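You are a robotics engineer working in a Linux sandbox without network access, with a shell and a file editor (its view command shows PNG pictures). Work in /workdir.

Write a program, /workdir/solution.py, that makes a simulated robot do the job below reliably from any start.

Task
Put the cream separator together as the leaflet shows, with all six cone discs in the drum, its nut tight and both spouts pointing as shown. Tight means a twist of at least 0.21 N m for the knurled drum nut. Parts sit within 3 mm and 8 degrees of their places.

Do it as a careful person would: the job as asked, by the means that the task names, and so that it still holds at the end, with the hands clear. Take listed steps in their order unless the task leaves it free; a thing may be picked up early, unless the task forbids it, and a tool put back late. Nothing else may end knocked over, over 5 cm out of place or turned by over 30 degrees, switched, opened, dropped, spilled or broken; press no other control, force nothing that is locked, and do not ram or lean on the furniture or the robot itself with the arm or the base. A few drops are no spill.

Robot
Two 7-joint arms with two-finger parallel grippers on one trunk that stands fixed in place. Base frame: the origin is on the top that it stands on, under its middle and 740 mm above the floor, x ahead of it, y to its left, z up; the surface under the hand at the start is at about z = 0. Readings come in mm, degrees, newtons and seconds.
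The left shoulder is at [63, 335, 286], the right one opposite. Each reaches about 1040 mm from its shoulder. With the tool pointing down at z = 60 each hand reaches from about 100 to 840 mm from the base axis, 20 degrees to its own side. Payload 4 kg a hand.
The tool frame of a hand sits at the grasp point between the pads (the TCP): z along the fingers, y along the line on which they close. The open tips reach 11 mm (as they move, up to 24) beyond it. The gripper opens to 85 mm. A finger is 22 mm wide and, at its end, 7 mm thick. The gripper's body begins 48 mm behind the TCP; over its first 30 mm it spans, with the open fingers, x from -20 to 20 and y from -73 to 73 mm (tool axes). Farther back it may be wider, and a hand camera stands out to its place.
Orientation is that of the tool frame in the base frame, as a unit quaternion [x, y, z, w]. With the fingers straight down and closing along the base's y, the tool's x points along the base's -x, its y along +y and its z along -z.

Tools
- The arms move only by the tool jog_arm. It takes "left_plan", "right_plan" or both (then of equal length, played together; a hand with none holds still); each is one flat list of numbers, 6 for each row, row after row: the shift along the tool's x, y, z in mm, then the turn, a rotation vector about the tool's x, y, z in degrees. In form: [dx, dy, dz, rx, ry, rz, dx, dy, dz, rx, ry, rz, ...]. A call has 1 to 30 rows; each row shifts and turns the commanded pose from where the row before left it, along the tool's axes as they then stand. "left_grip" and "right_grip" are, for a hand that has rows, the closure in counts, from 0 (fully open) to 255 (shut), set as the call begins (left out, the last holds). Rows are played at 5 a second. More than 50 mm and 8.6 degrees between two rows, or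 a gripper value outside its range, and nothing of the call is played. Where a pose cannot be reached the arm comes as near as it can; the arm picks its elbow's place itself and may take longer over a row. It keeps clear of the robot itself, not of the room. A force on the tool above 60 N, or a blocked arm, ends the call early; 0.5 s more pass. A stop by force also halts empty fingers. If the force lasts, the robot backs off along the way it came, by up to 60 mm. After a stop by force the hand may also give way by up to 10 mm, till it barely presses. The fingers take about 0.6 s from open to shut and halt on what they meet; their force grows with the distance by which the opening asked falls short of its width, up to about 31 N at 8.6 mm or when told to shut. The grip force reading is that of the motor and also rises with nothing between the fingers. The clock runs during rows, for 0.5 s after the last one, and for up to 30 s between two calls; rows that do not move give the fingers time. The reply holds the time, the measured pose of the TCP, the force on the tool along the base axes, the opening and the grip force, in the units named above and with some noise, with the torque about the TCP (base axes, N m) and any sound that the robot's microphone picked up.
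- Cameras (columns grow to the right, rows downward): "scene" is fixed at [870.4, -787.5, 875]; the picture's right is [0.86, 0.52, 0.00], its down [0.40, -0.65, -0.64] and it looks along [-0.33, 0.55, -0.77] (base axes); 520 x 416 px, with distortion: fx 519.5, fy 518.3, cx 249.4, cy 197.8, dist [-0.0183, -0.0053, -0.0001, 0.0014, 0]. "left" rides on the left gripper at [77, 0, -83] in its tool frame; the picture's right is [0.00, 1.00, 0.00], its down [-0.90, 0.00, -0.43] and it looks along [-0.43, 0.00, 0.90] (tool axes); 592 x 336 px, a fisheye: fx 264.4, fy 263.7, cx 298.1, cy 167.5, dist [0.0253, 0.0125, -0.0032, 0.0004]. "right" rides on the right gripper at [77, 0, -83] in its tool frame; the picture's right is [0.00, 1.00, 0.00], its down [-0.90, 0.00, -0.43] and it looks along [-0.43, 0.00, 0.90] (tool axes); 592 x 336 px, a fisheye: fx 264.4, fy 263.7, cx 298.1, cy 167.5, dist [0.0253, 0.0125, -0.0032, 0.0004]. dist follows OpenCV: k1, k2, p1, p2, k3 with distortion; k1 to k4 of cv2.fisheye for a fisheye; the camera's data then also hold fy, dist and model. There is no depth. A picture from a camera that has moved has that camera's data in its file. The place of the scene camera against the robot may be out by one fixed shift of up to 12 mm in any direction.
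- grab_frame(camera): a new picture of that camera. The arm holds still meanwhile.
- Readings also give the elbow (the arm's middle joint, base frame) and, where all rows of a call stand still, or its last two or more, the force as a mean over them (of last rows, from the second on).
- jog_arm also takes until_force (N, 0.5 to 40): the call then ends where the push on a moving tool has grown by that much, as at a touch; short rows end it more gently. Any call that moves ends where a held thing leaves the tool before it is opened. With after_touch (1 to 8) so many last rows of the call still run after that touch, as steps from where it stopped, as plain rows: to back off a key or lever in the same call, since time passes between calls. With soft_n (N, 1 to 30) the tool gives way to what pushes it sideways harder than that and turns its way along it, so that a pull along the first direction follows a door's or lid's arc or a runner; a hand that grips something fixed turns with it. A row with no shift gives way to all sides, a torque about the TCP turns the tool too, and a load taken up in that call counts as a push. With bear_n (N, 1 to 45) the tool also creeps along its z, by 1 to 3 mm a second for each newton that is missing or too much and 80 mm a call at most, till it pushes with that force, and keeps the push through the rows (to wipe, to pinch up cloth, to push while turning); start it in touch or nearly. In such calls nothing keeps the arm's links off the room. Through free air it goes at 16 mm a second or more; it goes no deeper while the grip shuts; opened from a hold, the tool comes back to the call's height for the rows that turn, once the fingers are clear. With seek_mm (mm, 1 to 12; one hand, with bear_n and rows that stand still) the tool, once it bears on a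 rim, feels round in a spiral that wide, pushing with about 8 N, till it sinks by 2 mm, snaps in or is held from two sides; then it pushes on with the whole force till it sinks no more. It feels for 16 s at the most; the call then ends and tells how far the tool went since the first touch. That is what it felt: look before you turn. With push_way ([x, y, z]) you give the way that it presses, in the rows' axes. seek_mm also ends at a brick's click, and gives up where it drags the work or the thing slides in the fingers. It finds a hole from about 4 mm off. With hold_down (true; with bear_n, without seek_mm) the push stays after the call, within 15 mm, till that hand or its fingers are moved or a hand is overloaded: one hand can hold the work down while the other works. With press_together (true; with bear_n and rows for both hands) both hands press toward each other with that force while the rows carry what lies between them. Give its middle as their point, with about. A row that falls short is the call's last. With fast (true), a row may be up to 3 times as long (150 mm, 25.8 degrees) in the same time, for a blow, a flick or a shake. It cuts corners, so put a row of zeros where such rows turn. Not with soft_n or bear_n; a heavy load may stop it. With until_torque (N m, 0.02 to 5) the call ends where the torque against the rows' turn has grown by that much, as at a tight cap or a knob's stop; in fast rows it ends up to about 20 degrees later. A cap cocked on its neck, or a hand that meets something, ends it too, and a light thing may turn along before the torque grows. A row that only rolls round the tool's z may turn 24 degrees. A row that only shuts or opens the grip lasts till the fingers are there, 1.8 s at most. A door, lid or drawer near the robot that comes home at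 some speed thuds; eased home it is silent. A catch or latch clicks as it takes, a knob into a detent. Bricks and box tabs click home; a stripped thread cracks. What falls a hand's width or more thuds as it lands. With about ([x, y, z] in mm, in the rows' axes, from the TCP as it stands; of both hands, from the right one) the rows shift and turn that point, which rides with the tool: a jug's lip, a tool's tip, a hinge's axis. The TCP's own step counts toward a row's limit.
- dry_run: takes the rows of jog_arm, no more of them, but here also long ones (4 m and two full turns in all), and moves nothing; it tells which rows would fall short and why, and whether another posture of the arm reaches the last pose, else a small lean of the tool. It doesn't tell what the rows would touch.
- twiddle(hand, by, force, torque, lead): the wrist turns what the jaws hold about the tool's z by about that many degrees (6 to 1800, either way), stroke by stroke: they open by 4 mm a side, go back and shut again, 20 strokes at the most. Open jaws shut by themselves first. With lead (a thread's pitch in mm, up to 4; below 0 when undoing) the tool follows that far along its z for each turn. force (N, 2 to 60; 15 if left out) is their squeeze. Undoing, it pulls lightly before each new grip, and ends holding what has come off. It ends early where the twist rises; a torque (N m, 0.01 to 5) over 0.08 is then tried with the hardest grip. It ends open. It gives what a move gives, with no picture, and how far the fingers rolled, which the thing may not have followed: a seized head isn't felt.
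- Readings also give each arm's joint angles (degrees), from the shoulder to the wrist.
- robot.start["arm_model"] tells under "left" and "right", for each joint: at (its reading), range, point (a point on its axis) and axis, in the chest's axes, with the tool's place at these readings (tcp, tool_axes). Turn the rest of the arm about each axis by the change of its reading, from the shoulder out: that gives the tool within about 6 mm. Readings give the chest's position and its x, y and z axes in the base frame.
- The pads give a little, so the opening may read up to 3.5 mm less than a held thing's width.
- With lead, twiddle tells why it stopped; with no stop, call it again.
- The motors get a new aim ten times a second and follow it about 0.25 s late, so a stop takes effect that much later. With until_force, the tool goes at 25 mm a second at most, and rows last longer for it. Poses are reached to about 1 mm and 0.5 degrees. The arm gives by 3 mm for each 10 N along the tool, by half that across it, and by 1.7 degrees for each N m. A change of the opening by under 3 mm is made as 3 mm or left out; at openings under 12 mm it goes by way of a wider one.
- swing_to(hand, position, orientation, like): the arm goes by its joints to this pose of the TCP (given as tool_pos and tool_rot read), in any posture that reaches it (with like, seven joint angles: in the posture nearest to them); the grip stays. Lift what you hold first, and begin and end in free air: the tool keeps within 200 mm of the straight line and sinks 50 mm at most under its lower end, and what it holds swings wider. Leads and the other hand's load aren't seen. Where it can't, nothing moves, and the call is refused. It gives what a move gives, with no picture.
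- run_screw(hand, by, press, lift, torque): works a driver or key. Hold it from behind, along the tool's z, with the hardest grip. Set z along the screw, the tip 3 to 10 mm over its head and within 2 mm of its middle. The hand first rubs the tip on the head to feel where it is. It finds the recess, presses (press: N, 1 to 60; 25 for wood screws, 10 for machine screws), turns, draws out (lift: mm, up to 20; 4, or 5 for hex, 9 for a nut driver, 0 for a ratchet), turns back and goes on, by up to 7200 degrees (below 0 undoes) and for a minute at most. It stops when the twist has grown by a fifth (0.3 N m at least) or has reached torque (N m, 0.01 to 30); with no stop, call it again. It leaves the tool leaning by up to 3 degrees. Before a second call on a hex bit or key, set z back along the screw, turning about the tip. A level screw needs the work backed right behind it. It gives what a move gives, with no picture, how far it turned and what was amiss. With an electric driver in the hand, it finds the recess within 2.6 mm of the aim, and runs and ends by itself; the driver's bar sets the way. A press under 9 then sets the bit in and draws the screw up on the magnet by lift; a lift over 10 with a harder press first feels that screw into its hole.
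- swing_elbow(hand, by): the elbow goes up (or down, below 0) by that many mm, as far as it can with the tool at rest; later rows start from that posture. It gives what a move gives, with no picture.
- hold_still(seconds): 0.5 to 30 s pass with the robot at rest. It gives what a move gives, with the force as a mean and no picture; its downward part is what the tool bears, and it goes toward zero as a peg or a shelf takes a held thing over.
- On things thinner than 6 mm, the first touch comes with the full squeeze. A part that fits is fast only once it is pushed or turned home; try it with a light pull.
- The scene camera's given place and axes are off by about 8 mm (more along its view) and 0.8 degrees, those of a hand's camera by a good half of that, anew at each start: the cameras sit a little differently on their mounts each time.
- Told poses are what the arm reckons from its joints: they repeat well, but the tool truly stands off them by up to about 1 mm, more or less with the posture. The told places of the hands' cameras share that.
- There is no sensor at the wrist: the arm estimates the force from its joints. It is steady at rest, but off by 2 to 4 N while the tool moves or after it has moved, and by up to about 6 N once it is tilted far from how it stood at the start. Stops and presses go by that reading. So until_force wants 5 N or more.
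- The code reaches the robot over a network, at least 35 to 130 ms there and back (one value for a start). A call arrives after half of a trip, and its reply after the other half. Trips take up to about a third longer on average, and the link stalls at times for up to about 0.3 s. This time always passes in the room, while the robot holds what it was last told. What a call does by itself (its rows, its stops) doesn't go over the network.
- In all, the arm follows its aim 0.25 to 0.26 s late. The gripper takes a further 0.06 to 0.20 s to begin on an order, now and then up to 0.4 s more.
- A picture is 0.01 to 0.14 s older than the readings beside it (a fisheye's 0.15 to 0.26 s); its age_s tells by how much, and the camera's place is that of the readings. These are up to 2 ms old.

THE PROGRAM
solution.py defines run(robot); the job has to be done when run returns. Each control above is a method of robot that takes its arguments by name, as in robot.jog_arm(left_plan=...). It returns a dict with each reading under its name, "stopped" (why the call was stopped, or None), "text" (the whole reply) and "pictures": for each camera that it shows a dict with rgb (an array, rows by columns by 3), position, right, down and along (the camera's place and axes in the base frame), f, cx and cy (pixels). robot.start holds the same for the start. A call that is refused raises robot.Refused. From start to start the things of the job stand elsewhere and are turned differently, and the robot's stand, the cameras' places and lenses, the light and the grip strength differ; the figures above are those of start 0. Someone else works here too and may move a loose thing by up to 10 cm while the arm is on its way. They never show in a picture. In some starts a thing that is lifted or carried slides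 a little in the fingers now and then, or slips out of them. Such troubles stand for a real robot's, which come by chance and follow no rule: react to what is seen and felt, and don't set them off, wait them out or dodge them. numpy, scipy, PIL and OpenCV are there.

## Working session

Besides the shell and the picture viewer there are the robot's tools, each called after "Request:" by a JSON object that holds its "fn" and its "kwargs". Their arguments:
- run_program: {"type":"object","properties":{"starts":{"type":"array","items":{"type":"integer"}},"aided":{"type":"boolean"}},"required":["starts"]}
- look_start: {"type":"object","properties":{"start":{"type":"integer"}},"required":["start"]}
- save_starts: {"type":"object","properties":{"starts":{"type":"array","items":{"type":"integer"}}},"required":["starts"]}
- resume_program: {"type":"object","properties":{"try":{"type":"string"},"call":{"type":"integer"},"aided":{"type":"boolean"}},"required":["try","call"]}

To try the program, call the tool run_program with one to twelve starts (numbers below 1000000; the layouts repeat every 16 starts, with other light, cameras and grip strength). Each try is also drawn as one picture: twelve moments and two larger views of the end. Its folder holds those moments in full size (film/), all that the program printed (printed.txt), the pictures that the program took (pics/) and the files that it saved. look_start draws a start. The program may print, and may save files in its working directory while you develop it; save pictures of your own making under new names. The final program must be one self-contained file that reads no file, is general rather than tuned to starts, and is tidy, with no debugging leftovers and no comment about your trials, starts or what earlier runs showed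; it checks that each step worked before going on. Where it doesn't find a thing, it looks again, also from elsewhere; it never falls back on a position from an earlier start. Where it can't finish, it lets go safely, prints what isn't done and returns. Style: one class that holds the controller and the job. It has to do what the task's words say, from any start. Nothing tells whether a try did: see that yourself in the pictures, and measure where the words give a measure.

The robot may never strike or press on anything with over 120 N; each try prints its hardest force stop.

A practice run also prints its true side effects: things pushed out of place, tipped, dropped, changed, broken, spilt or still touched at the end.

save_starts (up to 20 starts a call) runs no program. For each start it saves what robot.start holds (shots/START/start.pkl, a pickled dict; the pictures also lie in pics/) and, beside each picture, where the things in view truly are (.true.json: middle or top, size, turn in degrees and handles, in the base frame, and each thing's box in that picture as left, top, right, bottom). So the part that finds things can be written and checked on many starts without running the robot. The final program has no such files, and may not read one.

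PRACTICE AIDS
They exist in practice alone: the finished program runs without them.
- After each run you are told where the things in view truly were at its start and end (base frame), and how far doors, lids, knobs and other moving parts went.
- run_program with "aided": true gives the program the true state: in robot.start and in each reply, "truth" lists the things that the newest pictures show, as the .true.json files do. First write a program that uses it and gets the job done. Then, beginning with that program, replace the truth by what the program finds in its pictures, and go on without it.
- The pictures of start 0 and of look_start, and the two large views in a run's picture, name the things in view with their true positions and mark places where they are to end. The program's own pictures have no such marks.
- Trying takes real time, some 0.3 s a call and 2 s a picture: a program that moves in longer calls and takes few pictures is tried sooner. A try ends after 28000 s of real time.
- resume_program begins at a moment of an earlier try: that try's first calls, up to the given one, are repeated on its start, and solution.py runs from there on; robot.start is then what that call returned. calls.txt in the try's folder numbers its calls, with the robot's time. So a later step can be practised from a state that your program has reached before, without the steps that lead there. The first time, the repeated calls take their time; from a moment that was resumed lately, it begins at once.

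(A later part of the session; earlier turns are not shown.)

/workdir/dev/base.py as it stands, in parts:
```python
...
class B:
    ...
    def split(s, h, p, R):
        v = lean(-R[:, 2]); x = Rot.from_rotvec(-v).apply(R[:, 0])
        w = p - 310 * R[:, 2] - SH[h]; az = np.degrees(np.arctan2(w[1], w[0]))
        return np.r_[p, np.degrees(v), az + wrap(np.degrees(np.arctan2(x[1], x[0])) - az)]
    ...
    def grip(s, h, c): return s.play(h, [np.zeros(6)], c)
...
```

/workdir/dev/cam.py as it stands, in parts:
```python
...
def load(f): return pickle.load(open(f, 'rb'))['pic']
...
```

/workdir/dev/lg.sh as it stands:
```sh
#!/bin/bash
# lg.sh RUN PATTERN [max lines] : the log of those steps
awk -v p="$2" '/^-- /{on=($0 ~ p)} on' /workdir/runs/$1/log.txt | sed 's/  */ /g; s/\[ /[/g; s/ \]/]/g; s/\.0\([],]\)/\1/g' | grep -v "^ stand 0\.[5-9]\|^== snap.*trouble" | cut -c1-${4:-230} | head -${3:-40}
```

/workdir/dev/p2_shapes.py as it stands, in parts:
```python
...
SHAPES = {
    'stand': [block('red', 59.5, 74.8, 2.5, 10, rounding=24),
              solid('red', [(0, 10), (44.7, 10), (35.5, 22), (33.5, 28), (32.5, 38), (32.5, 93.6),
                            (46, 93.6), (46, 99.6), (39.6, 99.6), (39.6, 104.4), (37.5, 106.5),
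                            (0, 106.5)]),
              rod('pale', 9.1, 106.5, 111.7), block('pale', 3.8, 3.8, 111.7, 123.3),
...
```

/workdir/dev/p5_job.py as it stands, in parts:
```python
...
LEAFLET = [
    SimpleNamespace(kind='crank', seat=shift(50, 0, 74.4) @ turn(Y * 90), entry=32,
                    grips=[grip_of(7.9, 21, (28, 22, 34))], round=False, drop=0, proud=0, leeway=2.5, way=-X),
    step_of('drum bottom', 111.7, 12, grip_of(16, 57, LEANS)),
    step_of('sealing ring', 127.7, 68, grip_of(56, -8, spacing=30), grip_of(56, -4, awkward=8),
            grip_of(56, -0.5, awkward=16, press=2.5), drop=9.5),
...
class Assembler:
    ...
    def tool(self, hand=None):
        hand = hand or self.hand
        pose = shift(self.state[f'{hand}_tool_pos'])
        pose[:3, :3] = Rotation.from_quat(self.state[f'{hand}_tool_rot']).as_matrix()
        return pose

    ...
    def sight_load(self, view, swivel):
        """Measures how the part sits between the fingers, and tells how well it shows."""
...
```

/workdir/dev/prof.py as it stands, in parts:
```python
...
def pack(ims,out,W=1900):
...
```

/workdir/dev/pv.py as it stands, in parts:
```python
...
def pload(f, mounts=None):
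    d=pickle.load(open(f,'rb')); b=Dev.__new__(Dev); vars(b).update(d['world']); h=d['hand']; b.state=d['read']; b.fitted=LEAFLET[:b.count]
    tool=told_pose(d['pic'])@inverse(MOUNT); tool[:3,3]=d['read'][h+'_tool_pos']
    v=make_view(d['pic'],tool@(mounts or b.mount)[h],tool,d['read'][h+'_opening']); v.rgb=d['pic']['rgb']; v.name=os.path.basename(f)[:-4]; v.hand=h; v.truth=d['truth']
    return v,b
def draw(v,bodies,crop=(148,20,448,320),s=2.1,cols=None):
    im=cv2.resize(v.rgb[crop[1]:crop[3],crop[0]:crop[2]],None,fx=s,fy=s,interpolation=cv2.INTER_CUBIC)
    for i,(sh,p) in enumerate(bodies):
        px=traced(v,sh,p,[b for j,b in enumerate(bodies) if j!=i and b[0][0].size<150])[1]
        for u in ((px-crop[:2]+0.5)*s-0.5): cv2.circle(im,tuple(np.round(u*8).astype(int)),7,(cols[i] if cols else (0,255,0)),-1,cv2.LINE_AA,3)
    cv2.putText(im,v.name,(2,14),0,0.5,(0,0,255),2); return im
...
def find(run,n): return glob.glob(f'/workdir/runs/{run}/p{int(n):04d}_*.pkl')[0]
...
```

```bash
cd /workdir/dev; cat > t31.py <<'EOF'
exec(open('/workdir/dev/pv.py').read().split("if __name__")[0])
ims=[]
for a in sys.argv[1:]:
    run,n=a.split(':'); f=find(run,n); v,b=pload(f)
    kind=b.load.kind
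    if kind in [s.kind for s in LEAFLET[11:]] and b.count<7: b.fitted=LEAFLET[11:11+b.count]
    vars(b.load).update(unseen=0,gone=False); b.robot=SimpleNamespace(last={'truth':v.truth}); b.pname=v.name
    before=v.tool@b.load.held
    try: b.sight_load(v,b.load.grip.swivel if b.load.grip.to_seat else 4)
    except RuntimeError as e: print(e)
    i1=draw(v,[(SHAPES[kind],before)],cols=[(0,255,255)],s=1.55); i2=draw(v,[(SHAPES[kind],v.tool@b.load.held)],cols=[(255,0,255)],s=1.55)
    ims.append(np.hstack([i1,i2]))
pack(ims,'/workdir/v/a.png')
EOF
export OMP_NUM_THREADS=1 OPENBLAS_NUM_THREADS=1; python3 t31.py 043_start85:166 043_start93:86 043_start93:474 043_start89:486 043_start90:181 043_start89:114 | cut -c1-220
```

```text
  held 0.42 d [ 8.6 -0.2 -9.7] [ 0.2 -0.6  0.3] open 7.6 p0166_r_cream_spout ['T[480.0, 268.0, 78.0] y101.0 t89 z[3.0, 153.0]'] [498.7 253.7  84.8]
  held 0.36 d [ 13.9  -0.6 -14.5] [ 0.6  5.5 -0.4] open 8.0 p0086_r_skim_milk_spout ['T[269.0, -61.0, 73.0] y-64.0 t87 z[-6.0, 151.0]'] [ 266.  -103.9   77.3]
  held 0.38 d [ 12.8  -0.4 -13. ] [0.2 1.8 0.5] open 7.7 p0474_r_cream_spout ['T[333.0, -117.0, 69.0] y7.0 t90 z[-6.0, 143.0]'] [ 318.4 -132.3   75.8]
  held 0.32 d [ 11.9  -1.  -13.9] [ 0.  -0.3 -0. ] open 21.9 p0486_r_tap [] [ 529.7 -182.7  292.5]
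  held 0.36 d [ 5.7  0.2 -8.2] [-0.1 -6.2  0. ] open 8.4 p0181_r_float_chamber ['T[344.0, -78.0, 75.0] y-19.0 t89 z[24.0, 126.0]'] [342.8 -95.6  77.1]
  held 0.40 d [-11.1   0.8   1.7] [ 1.6 -5.7 -2.8] open 11.1 p0114_r_skim_milk_spout ['T[338.0, -112.0, 68.0] y-153.0 t92 z[-14.0, 149.0]'] [ 330.1 -158.    82.9]
```

View /workdir/v/a.png

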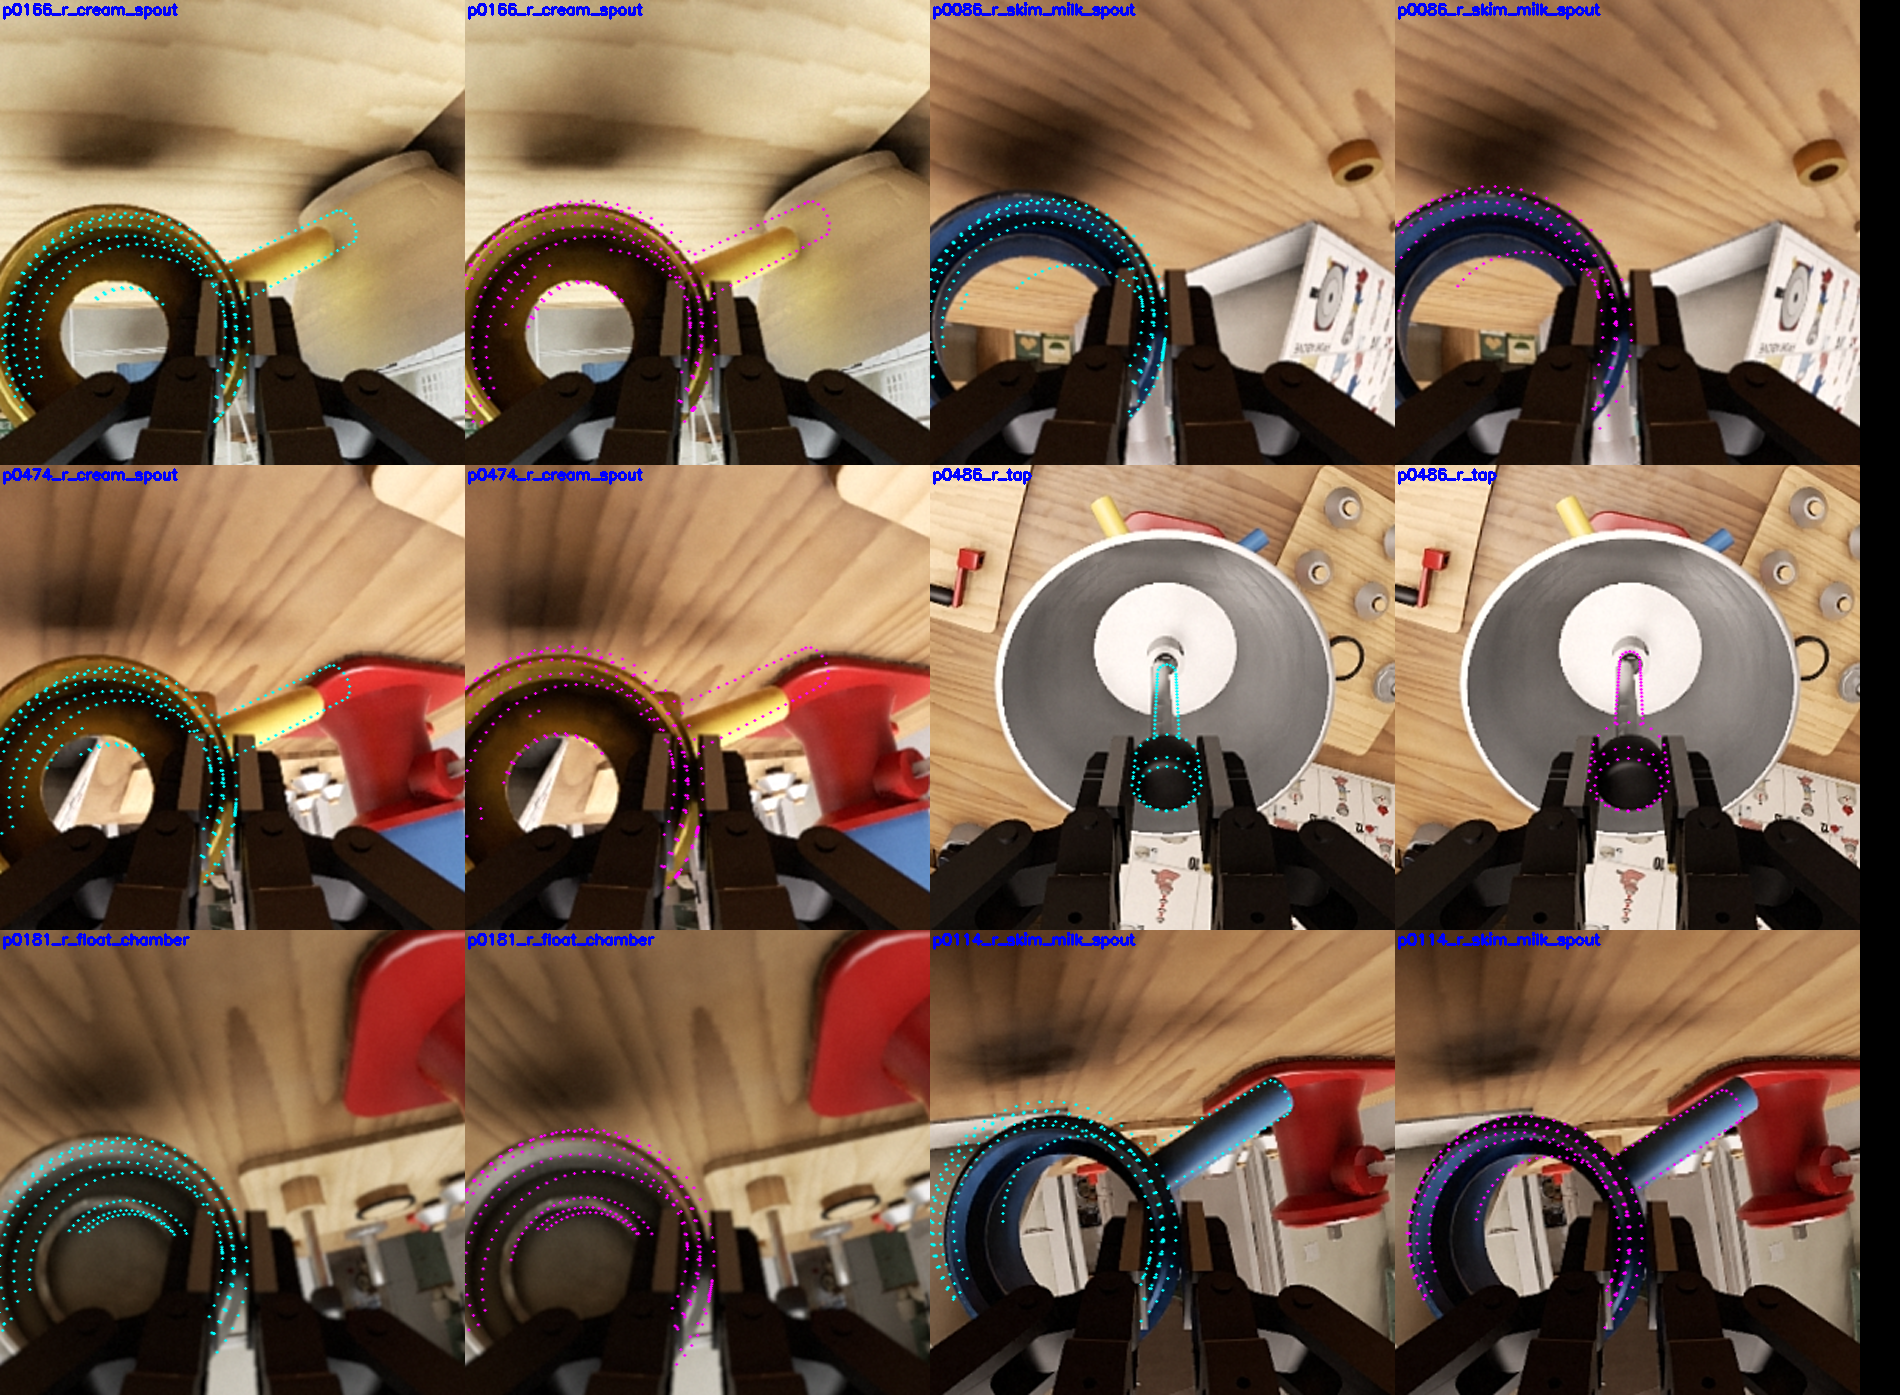

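```bash
cd /workdir/dev; ./lg.sh 045_start98 tap 40 200 | grep "trouble\|anyhow\|HUNT\|!\[" | head -12 | cut -c1-170; echo; ./lg.sh 045_start100 tap 400 200 | grep "trouble\|anyhow e10\|anyhow e36\|HUNT\|!\[\|found\|PLAN\|DRAG\|plan" | head -24 | cut -c1-170; echo; ./lg.sh 045_start99 "crank|ring" 80 200 | grep -v "unfold\|anyhow e18\|^ fit\|^ stand"| head -56 | cut -c1-170
```

```text
 ![253] heard: thud
 trouble r pos [451.2, -293.4, 365.3] open 35.5 0.1 q [8, 11, 3, 83, 0, 86, 0] elb 0 n 253
 HUNT [451. -293. 264.]
 anyhow e18 0.44 [461. -239. 18.] tilt 79
 anyhow e18 0.46 [477. -190. 28.] tilt 99
 anyhow e18 0.34 [460. -234. 32.] tilt 58
 anyhow e18 0.42 [468. -216. 50.] tilt 175
 anyhow e18 0.24 [259. -137. 56.] tilt 25
 anyhow e18 0.44 [461. -240. 18.] tilt 80
 ![263] left hand out of reach, approached as far as the arm can: row 25 (row 25: the arm would meet the other arm; short by 9.0 mm and 2.0 degrees)
 trouble l pos [410.5, -204.4, 355.4] open 85.1 0.1 q [67, 59, -39, 13, 69, 115, 106] elb 8 n 263
 HUNT [451. -293. 264.]

 plan right merit 47.9 wide 40 grip 21.6/77 lean 8 [434.4 -234.8 112.5] z[7.7 2.1] yaw 15.1
 ![167] heard: thud, thud
 trouble r pos [483.4, -149.6, 442.7] open 35.2 0.0 q [24, 14, 1, 65, 0, 92, 0] elb 0 n 167
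 HUNT [484. -150. 341.]
 anyhow e10 0.53 [510. -185. 11.] tilt 89
 anyhow e10 0.56 [510. -183. 9.] tilt 85
 anyhow e10 0.38 [457. -180. 17.] tilt 104
 anyhow e36 0.36 [519. -91. 279.] tilt 165
 anyhow e10 0.53 [510. -182. 9.] tilt 87
 ![234] left hand out of reach, approached as far as the arm can: row 14 (row 14: joint 4, 6 at its end (1 is at the shoulder); short by 42.0 mm and 4.0 degrees)
 trouble l pos [471.1, -164.3, 357.3] open 85.2 0.1 q [56, 58, -28, 3, 44, 116, 85] elb 8 n 234
 HUNT [484. -150. 341.]
 anyhow e10 0.52 [510. -188. 12.] tilt 92
 anyhow e10 0.35 [490. -184. 35.] tilt 165
 anyhow e10 0.31 [492. -188. 13.] tilt 90
 anyhow e36 0.33 [519. -91. 279.] tilt 165
 anyhow e10 0.51 [510. -182. 9.] tilt 87
 anyhow e10 0.39 [457. -179. 15.] tilt 100
 anyhow e10 0.37 [458. -178. 17.] tilt 105
 ![315] left hand out of reach, approached as far as the arm can: row 14 (row 14: joint 4, 6 at its end (1 is at the shoulder); short by 40.0 mm and 4.0 degrees)
 trouble l pos [471.5, -166.4, 356] open 85.2 0.0 q [56, 60, -54, 1, 70, 117, 85] elb 3 n 315
 HUNT [484. -150. 341.]
 anyhow e10 0.54 [511. -186. 12.] tilt 91
 anyhow e10 0.40 [457. -179. 18.] tilt 104

-- 0 crank
 plan left merit 52.3 wide 26 grip 7.9/21 lean 90 [448.9 38.3 42.6] z[-26.4 -5.] yaw 10.7
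 moved 0.9 loc p0032_l_crank ['T[442, 52, 21] y101.0 t90 z[10, 32]']
 push short 0.1 off [0.2 0.5 0.1] F [-1.6, 2.1, 0.1] n 34
 shut 8.0
 ![36] stopped in row 3 (left hand): the held thing left the tool; the commanded pose is now the measured one
Trying again: the crank did not come up.
 trouble l pos [449.3, 39, 75] open 0.0 21.8 q [20, 54, -11, 72, -8, 75, -36] elb -3 n 36
 ['T[445, 53, 21] y102.0 t90 z[10, 32]']
-- 0 crank
 HUNT [474. 22. 53.]
 anyhow e10 0.76 [444. 45. 20.] tilt 90
 examined 0.76 p0052_l_crank
 found [478.6 24.9 20.4] z[-11.8 56.1] yaw -168.1 tilt 90 ['T[445, 53, 21] y102.0 t90 z[10, 32]']
 plan left merit 49.3 wide 26 grip 7.9/21 lean 90 [453.1 41. 42.2] z[-26.4 -5.9] yaw 11.7
 moved 0.9 loc p0054_l_crank ['T[445, 53, 21] y102.0 t90 z[10, 32]']
 push short -0.2 off [0.1 -0.6 -0.2] F [-0.6, -0.6, -0.2] n 56
 shut 8.0
 picked l pos [452.3, 40.6, 73.6] open 8.0 28.4 q [31, 54, 11, 72, -25, 79, -24] elb -2 n 58
 DROP carry crank [492. -3. 69.]
Trying again: the part was dropped on purpose.
 trouble l pos [461.6, 13.9, 80.2] open 22.4 0.0 q [42, 43, 16, 88, -23, 55, -25] elb -3 n 60
 ['T[472, 25, 21] y101.0 t90 z[10, 32]']
-- 0 crank
 HUNT [492. -3. 69.]
 anyhow e10 0.76 [470. 17. 20.] tilt 90
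 examined 0.76 p0075_l_crank
 found [504.8 -3.6 20.7] z[-11.2 56.2] yaw -168.7 tilt 90 ['T[472, 25, 21] y101.0 t90 z[10, 32]']
 plan right merit 47.3 wide 26 grip 7.9/21 lean 90 [476.6 12.2 42.5] z[-20.7 -4.4] yaw 11.1
 moved 0.9 loc p0078_r_crank ['T[472, 25, 21] y101.0 t90 z[10, 32]']
 push short 0.2 off [0.5 -1. 0.2] F [-0.5, -0.2, 3.2] n 80
 shut 8.0
 picked r pos [475.5, 11.6, 75.6] open 8.0 27.9 q [36, 58, 3, 58, -10, 83, -19] elb 1 n 84
 held 0.59 d [-0.6 -0.1 0.4] [0.1 -0.5 0.1] open 8.0 p0087_r_crank ['T[514, -61, 46] y89.0 t1 z[8, 85]'] [512.7 -94.3 72.3]
 ![89] stopped in row 9 (right hand): touch
 push short 2.4 off [-0.2 2.4 -0.5] F [-1.7, 2, -1.7] n 89
 check 0.70 [-0.1 -0.4 0.5] z[2.4 -0.3] yaw 0.3 misfit 1.6 p0092_r_crank ['T[513, -108, 47] y89.0 t2 z[8, 87]']
== snap 92 t=223.3 cpu=84 crank
-- 2 sealing ring
 plan right merit 52.5 wide 74 grip 56/-8 lean 0 [518.3 -403.6 33.8] z[-0. 0.] yaw -46.8
 moved 1.2 loc p0117_r_sealing_ring ['T[520, -403, 24] y88.0 t0 z[22, 26]']
 push short -0.5 off [-0.5 -0.3 -0.5] F [1.1, -0.5, 1.8] n 119
 ring 56.0 56.0 p0130_r_sealing_ring ['T[520, -403, 40] y88.0 t0 z[38, 42]']
 picked r pos [519.3, -402.6, 82.9] open 56.0 0.1 q [10, 39, 30, 101, -26, 46, -13] elb -14 n 131
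 ![133] heard: thud
 DROP carry sealing ring [511. -219. 224.]
Trying again: the part was dropped on purpose.
 trouble r pos [511.3, -218.8, 235.7] open 70.1 0.1 q [27, 25, 20, 89, -9, 67, 4] elb -3 n 133
 ['T[500, -295, 35] y-171.0 t58 z[2, 68]']
-- 2 sealing ring
 HUNT [511. -219. 224.]
 anyhow e36 0.52 [510. -192. 127.] tilt 1
 examined 0.50 p0141_r_sealing_ring
 anyhow e10 0.72 [500. -295. 35.] tilt 57
 examined 0.72 p0154_r_sealing_ring
 found [501.1 -295.4 33.8] z[-42.6 22.6] yaw 16.3 tilt 57 ['T[500, -295, 35] y-171.0 t58 z[2, 68]']
```

```bash
cd /workdir/dev; ./lg.sh 045_start101 "skim" 80 200 | grep -v "unfold\|anyhow\|^ fit\|^ stand"| head -30 | cut -c1-190;  ./lg.sh 045_start97 "tap" 120 200 | grep -v "unfold\|anyhow\|^ fit\|^ stand\|trouble\|^ \[\]"| tail -22 | cut -c1-170
```

```text
-- 0 skim milk spout
 plan left merit 53.0 wide 85 grip 79.4/62.5 lean 0 [635.6 197.1 85.5] z[-0. 0.] yaw -12.6
 moved 0.3 loc p0051_l_skim_milk_spout ['T[638, 174, 44] y42.0 t0 z[10, 78]']
 push short -0.4 off [0.1 -0. -0.4] F [1.2, -0.4, 0.4] n 53
 shut 77.5
 picked l pos [635.2, 196.9, 118.2] open 77.5 38.3 q [22, 48, 18, 69, -15, 64, 9] elb -5 n 55
 held 0.57 d [-0.6 0. -0.2] [0. -0.4 0.1] open 77.5 p0057_l_skim_milk_spout ['T[529, -101, 244] y93.0 t0 z[210, 278]'] [508.7 -88.8 210.5]
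 DROP lower skim milk spout [507. -90. 165.]
Trying again: the part was dropped on purpose.
 trouble l pos [506.6, -90.4, 241.3] open 85.2 0.0 q [55, 47, 30, 50, -21, 86, -70] elb -9 n 61
 ['T[236, 30, 36] y-6.0 t97 z[-49, 121]']
-- 0 skim milk spout
 HUNT [507. -90. 165.]
 examined -0.07 p0069_l_skim_milk_spout
 examined 0.13 p0082_r_skim_milk_spout
 examined 0.03 p0088_r_skim_milk_spout
 examined 0.23 p0095_l_skim_milk_spout
 examined 0.86 p0115_r_skim_milk_spout
 found [266.3 65.5 43.5] z[-11.3 -56.2] yaw 168.6 tilt 90 ['T[239, 36, 34] y-12.0 t90 z[-49, 116]']
 plan right merit -74.7 wide 85 grip 67.6/33.8 lean 90 [289.5 26.4 48.6] z[1.3 -0.1] yaw -11.3
 moved 0.2 loc p0117_r_skim_milk_spout ['T[239, 36, 34] y-12.0 t90 z[-49, 116]']
 push short -0.2 off [0.4 0.5 -0.2] F [-0.8, 0.4, 1] n 119
 shut 69.5
 held 0.46 d [-1.3 0.4 -0.6] [0.2 -0.6 -0.6] open 69.5 p0122_r_skim_milk_spout ['T[237, 34, 66] y-9.0 t90 z[-18, 149]'] [264.5 65.2 75.6]
 picked r pos [289.9, 26.7, 80.9] open 69.5 38.0 q [60, 32, 3, 109, -1, 36, -67] elb 1 n 122
 meeting left merit 28.9 wide 85 grip 79.4 lean 0 tilts 75 75
 held 0.46 d [-0.4 0.3 0.2] [0.2 0.4 -0.5] open 69.5 p0125_r_skim_milk_spout ['T[454, -5, 476] y81.0 t76 z[397, 555]'] [463.2 -36. 450.4]
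 offered r pos [426, -16.3, 430.2] open 69.5 36.8 q [75, -12, 38, 136, 19, -21, 154] elb -5 n 129
 taker l pos [373.5, 59.2, 485.9] open 85.2 0.1 q [-18, -27, -21, 133, -94, 48, 48] elb -12 n 129
 offered 0.53 d [-0.2 0.5 0.2] [0.1 -1.4 0.2] p0129_r_skim_milk_spout ['T[454, -5, 476] y82.0 t76 z[397, 555]'] [437. -7.9 460.1]
 check 0.49 [3.1 -1.2 -5.9] z[0.1 0.2] yaw 0.0 misfit 6.7 p0321_r_tap []
 push short 0.1 off [-0.6 0.2 0.1] F [0, -2, 1.4] n 323
 shut 21.6
 push short 0.4 off [0.6 0.5 0.4] F [-1.4, 1.6, 1] n 325
Trying again: the tap was not quite in its place.
-- 5 tap
 check 0.45 [0.3 -3.3 6.4] z[-7.7 5.5] yaw 0.4 misfit 8.3 p0328_r_tap []
 push short -0.5 off [-0.4 -0.4 -0.5] F [-1.2, 0.8, 2.8] n 330
 shut 21.6
 ![332] stopped in row 3 (right hand): touch
 push short 6.5 off [-1. -2.5 6.5] F [-1.3, 0.4, 1.5] n 332
Trying again: the tap was not quite in its place.
-- 5 tap
 check 0.53 [3. -3.3 -5.9] z[-0.3 1.7] yaw 0.0 misfit 6.8 p0335_r_tap []
 push short -0.8 off [1.1 0.4 -0.7] F [-1.8, -0.1, 2.8] n 337
 shut 21.6
 push short 0.9 off [-0.6 -0.2 0.9] F [-1, 0.6, -0.4] n 339
Trying again: the tap was not quite in its place.
-- 5 tap
 check 0.50 [3.1 -3.2 -1.8] z[-1.6 1.8] yaw 0.0 misfit 3.1 p0342_r_tap []
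== snap 342 t=762.5 cpu=204 tap
The separator is put together.
```

```bash
cd /workdir/dev; ./lg.sh 045_start101 "skim" 120 200 | grep -v "unfold\|anyhow\|^ fit\|^ stand"| sed -n 31,44p | cut -c1-190; export OMP_NUM_THREADS=1 OPENBLAS_NUM_THREADS=1; ls ../runs/045_start101/ | grep "p01[23]"; python3 pv.py 045_start97 321 335 342 045_start99:154 045_start101:125 $(ls ../runs/045_start101/ | grep "p013" | head -1 | cut -c2-5)
```

```text
 push short -0.1 off [0.4 0.1 0.1] F [2.9, 2.4, 1.9] n 131
 shut 78.8
 ![134] heard: thud, thud | stopped in row 11 (left hand): the held thing left the tool; the commanded pose is now the measured one
 ![135] heard: thud, thud
Trying again: the skim milk spout does not show between the fingers.
 trouble l pos [413.3, 17.9, 469.1] open 0.0 30.5 q [-24, -19, -38, 131, -113, 38, 64] elb -13 n 136
 ['T[948, -701, -706] y69.0 t90 z[-789, -624]']
-- 0 skim milk spout
 HUNT [464. -36. 450.]
 examined -0.09 p0155_l_skim_milk_spout
 examined 0.25 p0179_l_skim_milk_spout
 examined 0.21 p0188_l_skim_milk_spout
 examined 0.17 p0197_l_skim_milk_spout
 examined 0.10 p0219_r_skim_milk_spout
p0122_r_skim_milk_spout.pkl
p0125_r_skim_milk_spout.pkl
p0128_l_skim_milk_spout.pkl
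p0129_r_skim_milk_spout.pkl
p0136_l_skim_milk_spout.pkl
```

View /workdir/v/a.png

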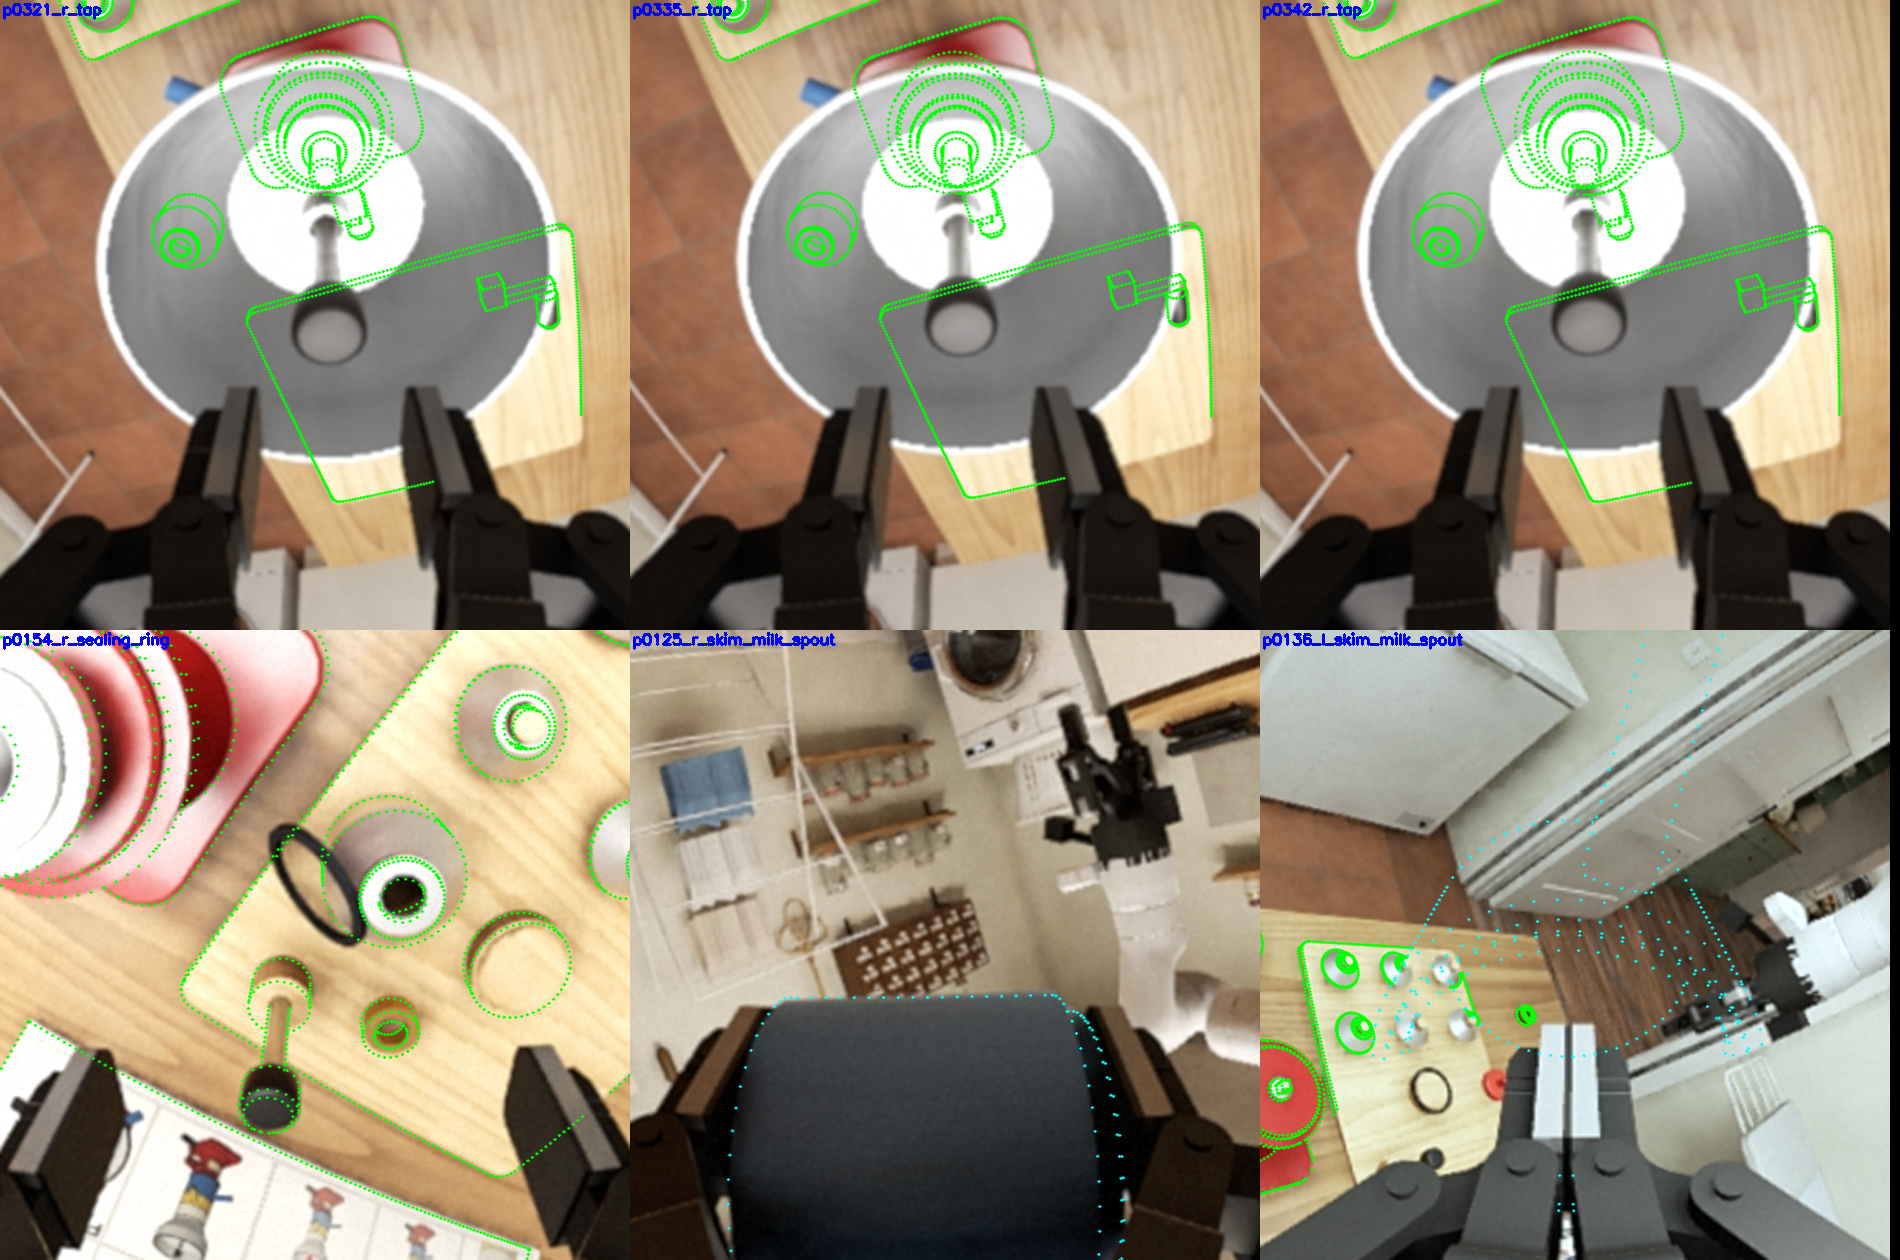

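```bash
cd /workdir/dev; ./lg.sh 045_start99 "ring" 400 200 | grep "found\|PLAN\|DRAG\|dragged\|push\|!\[" | sed -n 3,16p | cut -c1-170; ./lg.sh 045_start100 "tap" 1000 200 | grep "found\|PLAN\|DRAG\|dragged\|push" | cut -c1-150 | head;  ./lg.sh 045_start99 "bottom" 400 200 | grep -v "anyhow\|unfold\|^ fit" | head -14 | cut -c1-200
```

```text
 found [501.1 -295.4 33.8] z[-42.6 22.6] yaw 16.3 tilt 57 ['T[500, -295, 35] y-171.0 t58 z[2, 68]']
 NO PLAN
 DRAG 1
 push short 0.4 off [-0.2 -0.4 0.4] F [-1.5, -1, 1.7] n 157
 dragged l pos [452.6, -255.3, 109.8] open 0.0 15.3 q [50, 55, -17, 59, 23, 54, -15] elb -4 n 159
 found [499.3 -293.7 31.7] z[-30.1 31.5] yaw 16.6 tilt 50 ['T[499, -292, 33] y176.0 t50 z[2, 65]']
 NO PLAN
 DRAG 0
 dragged r pos [462.1, -293.8, 159.7] open 85.1 0.1 q [27, 15, 26, 124, -13, 26, -106] elb -3 n 172
 found [499.1 -293.7 31.8] z[-30. 31.8] yaw 8.9 tilt 50 ['T[499, -292, 33] y176.0 t50 z[2, 65]']
 NO PLAN
 DRAG 1
 push short -0.1 off [-0.6 0. -0.1] F [-0.5, 0.7, 0.3] n 186
 dragged r pos [451.5, -253.9, 106.4] open 0.0 22.3 q [7, 28, -4, 112, 3, 39, -8] elb -2 n 188
 push short -0.7 off [0.2 0. -0.7] F [-1.2, 0, -0.5] n 163
 found [567.3 -190.2 6.7] z[-56.9 6.2] yaw 52.7 tilt 87 []
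 NO PLAN
 DRAG 0
 dragged r pos [499.6, -235, 190.2] open 85.2 0.1 q [-11, 26, -17, 98, -10, 54, 48] elb -5 n 875
 found [566.9 -189.6 4.9] z[-56.8 6.] yaw 43.3 tilt 86 []
 NO PLAN
 DRAG 0
 dragged r pos [483.8, -768.2, 142.5] open 85.2 0.1 q [-50, 49, -9, 62, 7, 69, 116] elb -6 n 948
 found [567.2 -194.4 11.] z[-56.6 8.9] yaw 80.7 tilt 90 []
-- 1 drum bottom
 plan right merit 53.3 wide 34 grip 16/57 lean 0 [667.6 -245.1 81.6] z[0. 0.] yaw 15.0
 ![93] right hand out of reach, approached as far as the arm can: row 3 (row 3: joint 4 at its end (1 is at the shoulder); short by 20.0 mm and 4.0 degrees)
Trying again: the right arm was stopped on its way.
 trouble r pos [460.7, -127.4, 151.3] open 19.2 0.1 q [52, 45, -10, 144, -61, -77, -4] elb -5 n 93
 ['T[668, -244, 42] y-31.0 t0 z[0, 83]']
 ![95] right hand out of reach, approached as far as the arm can: row 1
-- 1 drum bottom
 plan right merit 52.9 wide 34 grip 16/57 lean 0 [667.6 -245.1 81.6] z[0. 0.] yaw -15.0
 moved 0.2 loc p0098_r_drum_bottom ['T[668, -244, 42] y-31.0 t0 z[0, 83]']
 push short -1.2 off [-0.5 -0.1 -1.2] F [-0.4, -0.8, 0.9] n 100
 shut 15.7
 picked r pos [667.6, -244.7, 113.8] open 15.7 27.6 q [16, 51, 18, 64, -15, 66, -13] elb -6 n 104
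 DROP carry drum bottom [511. -191. 139.]
```

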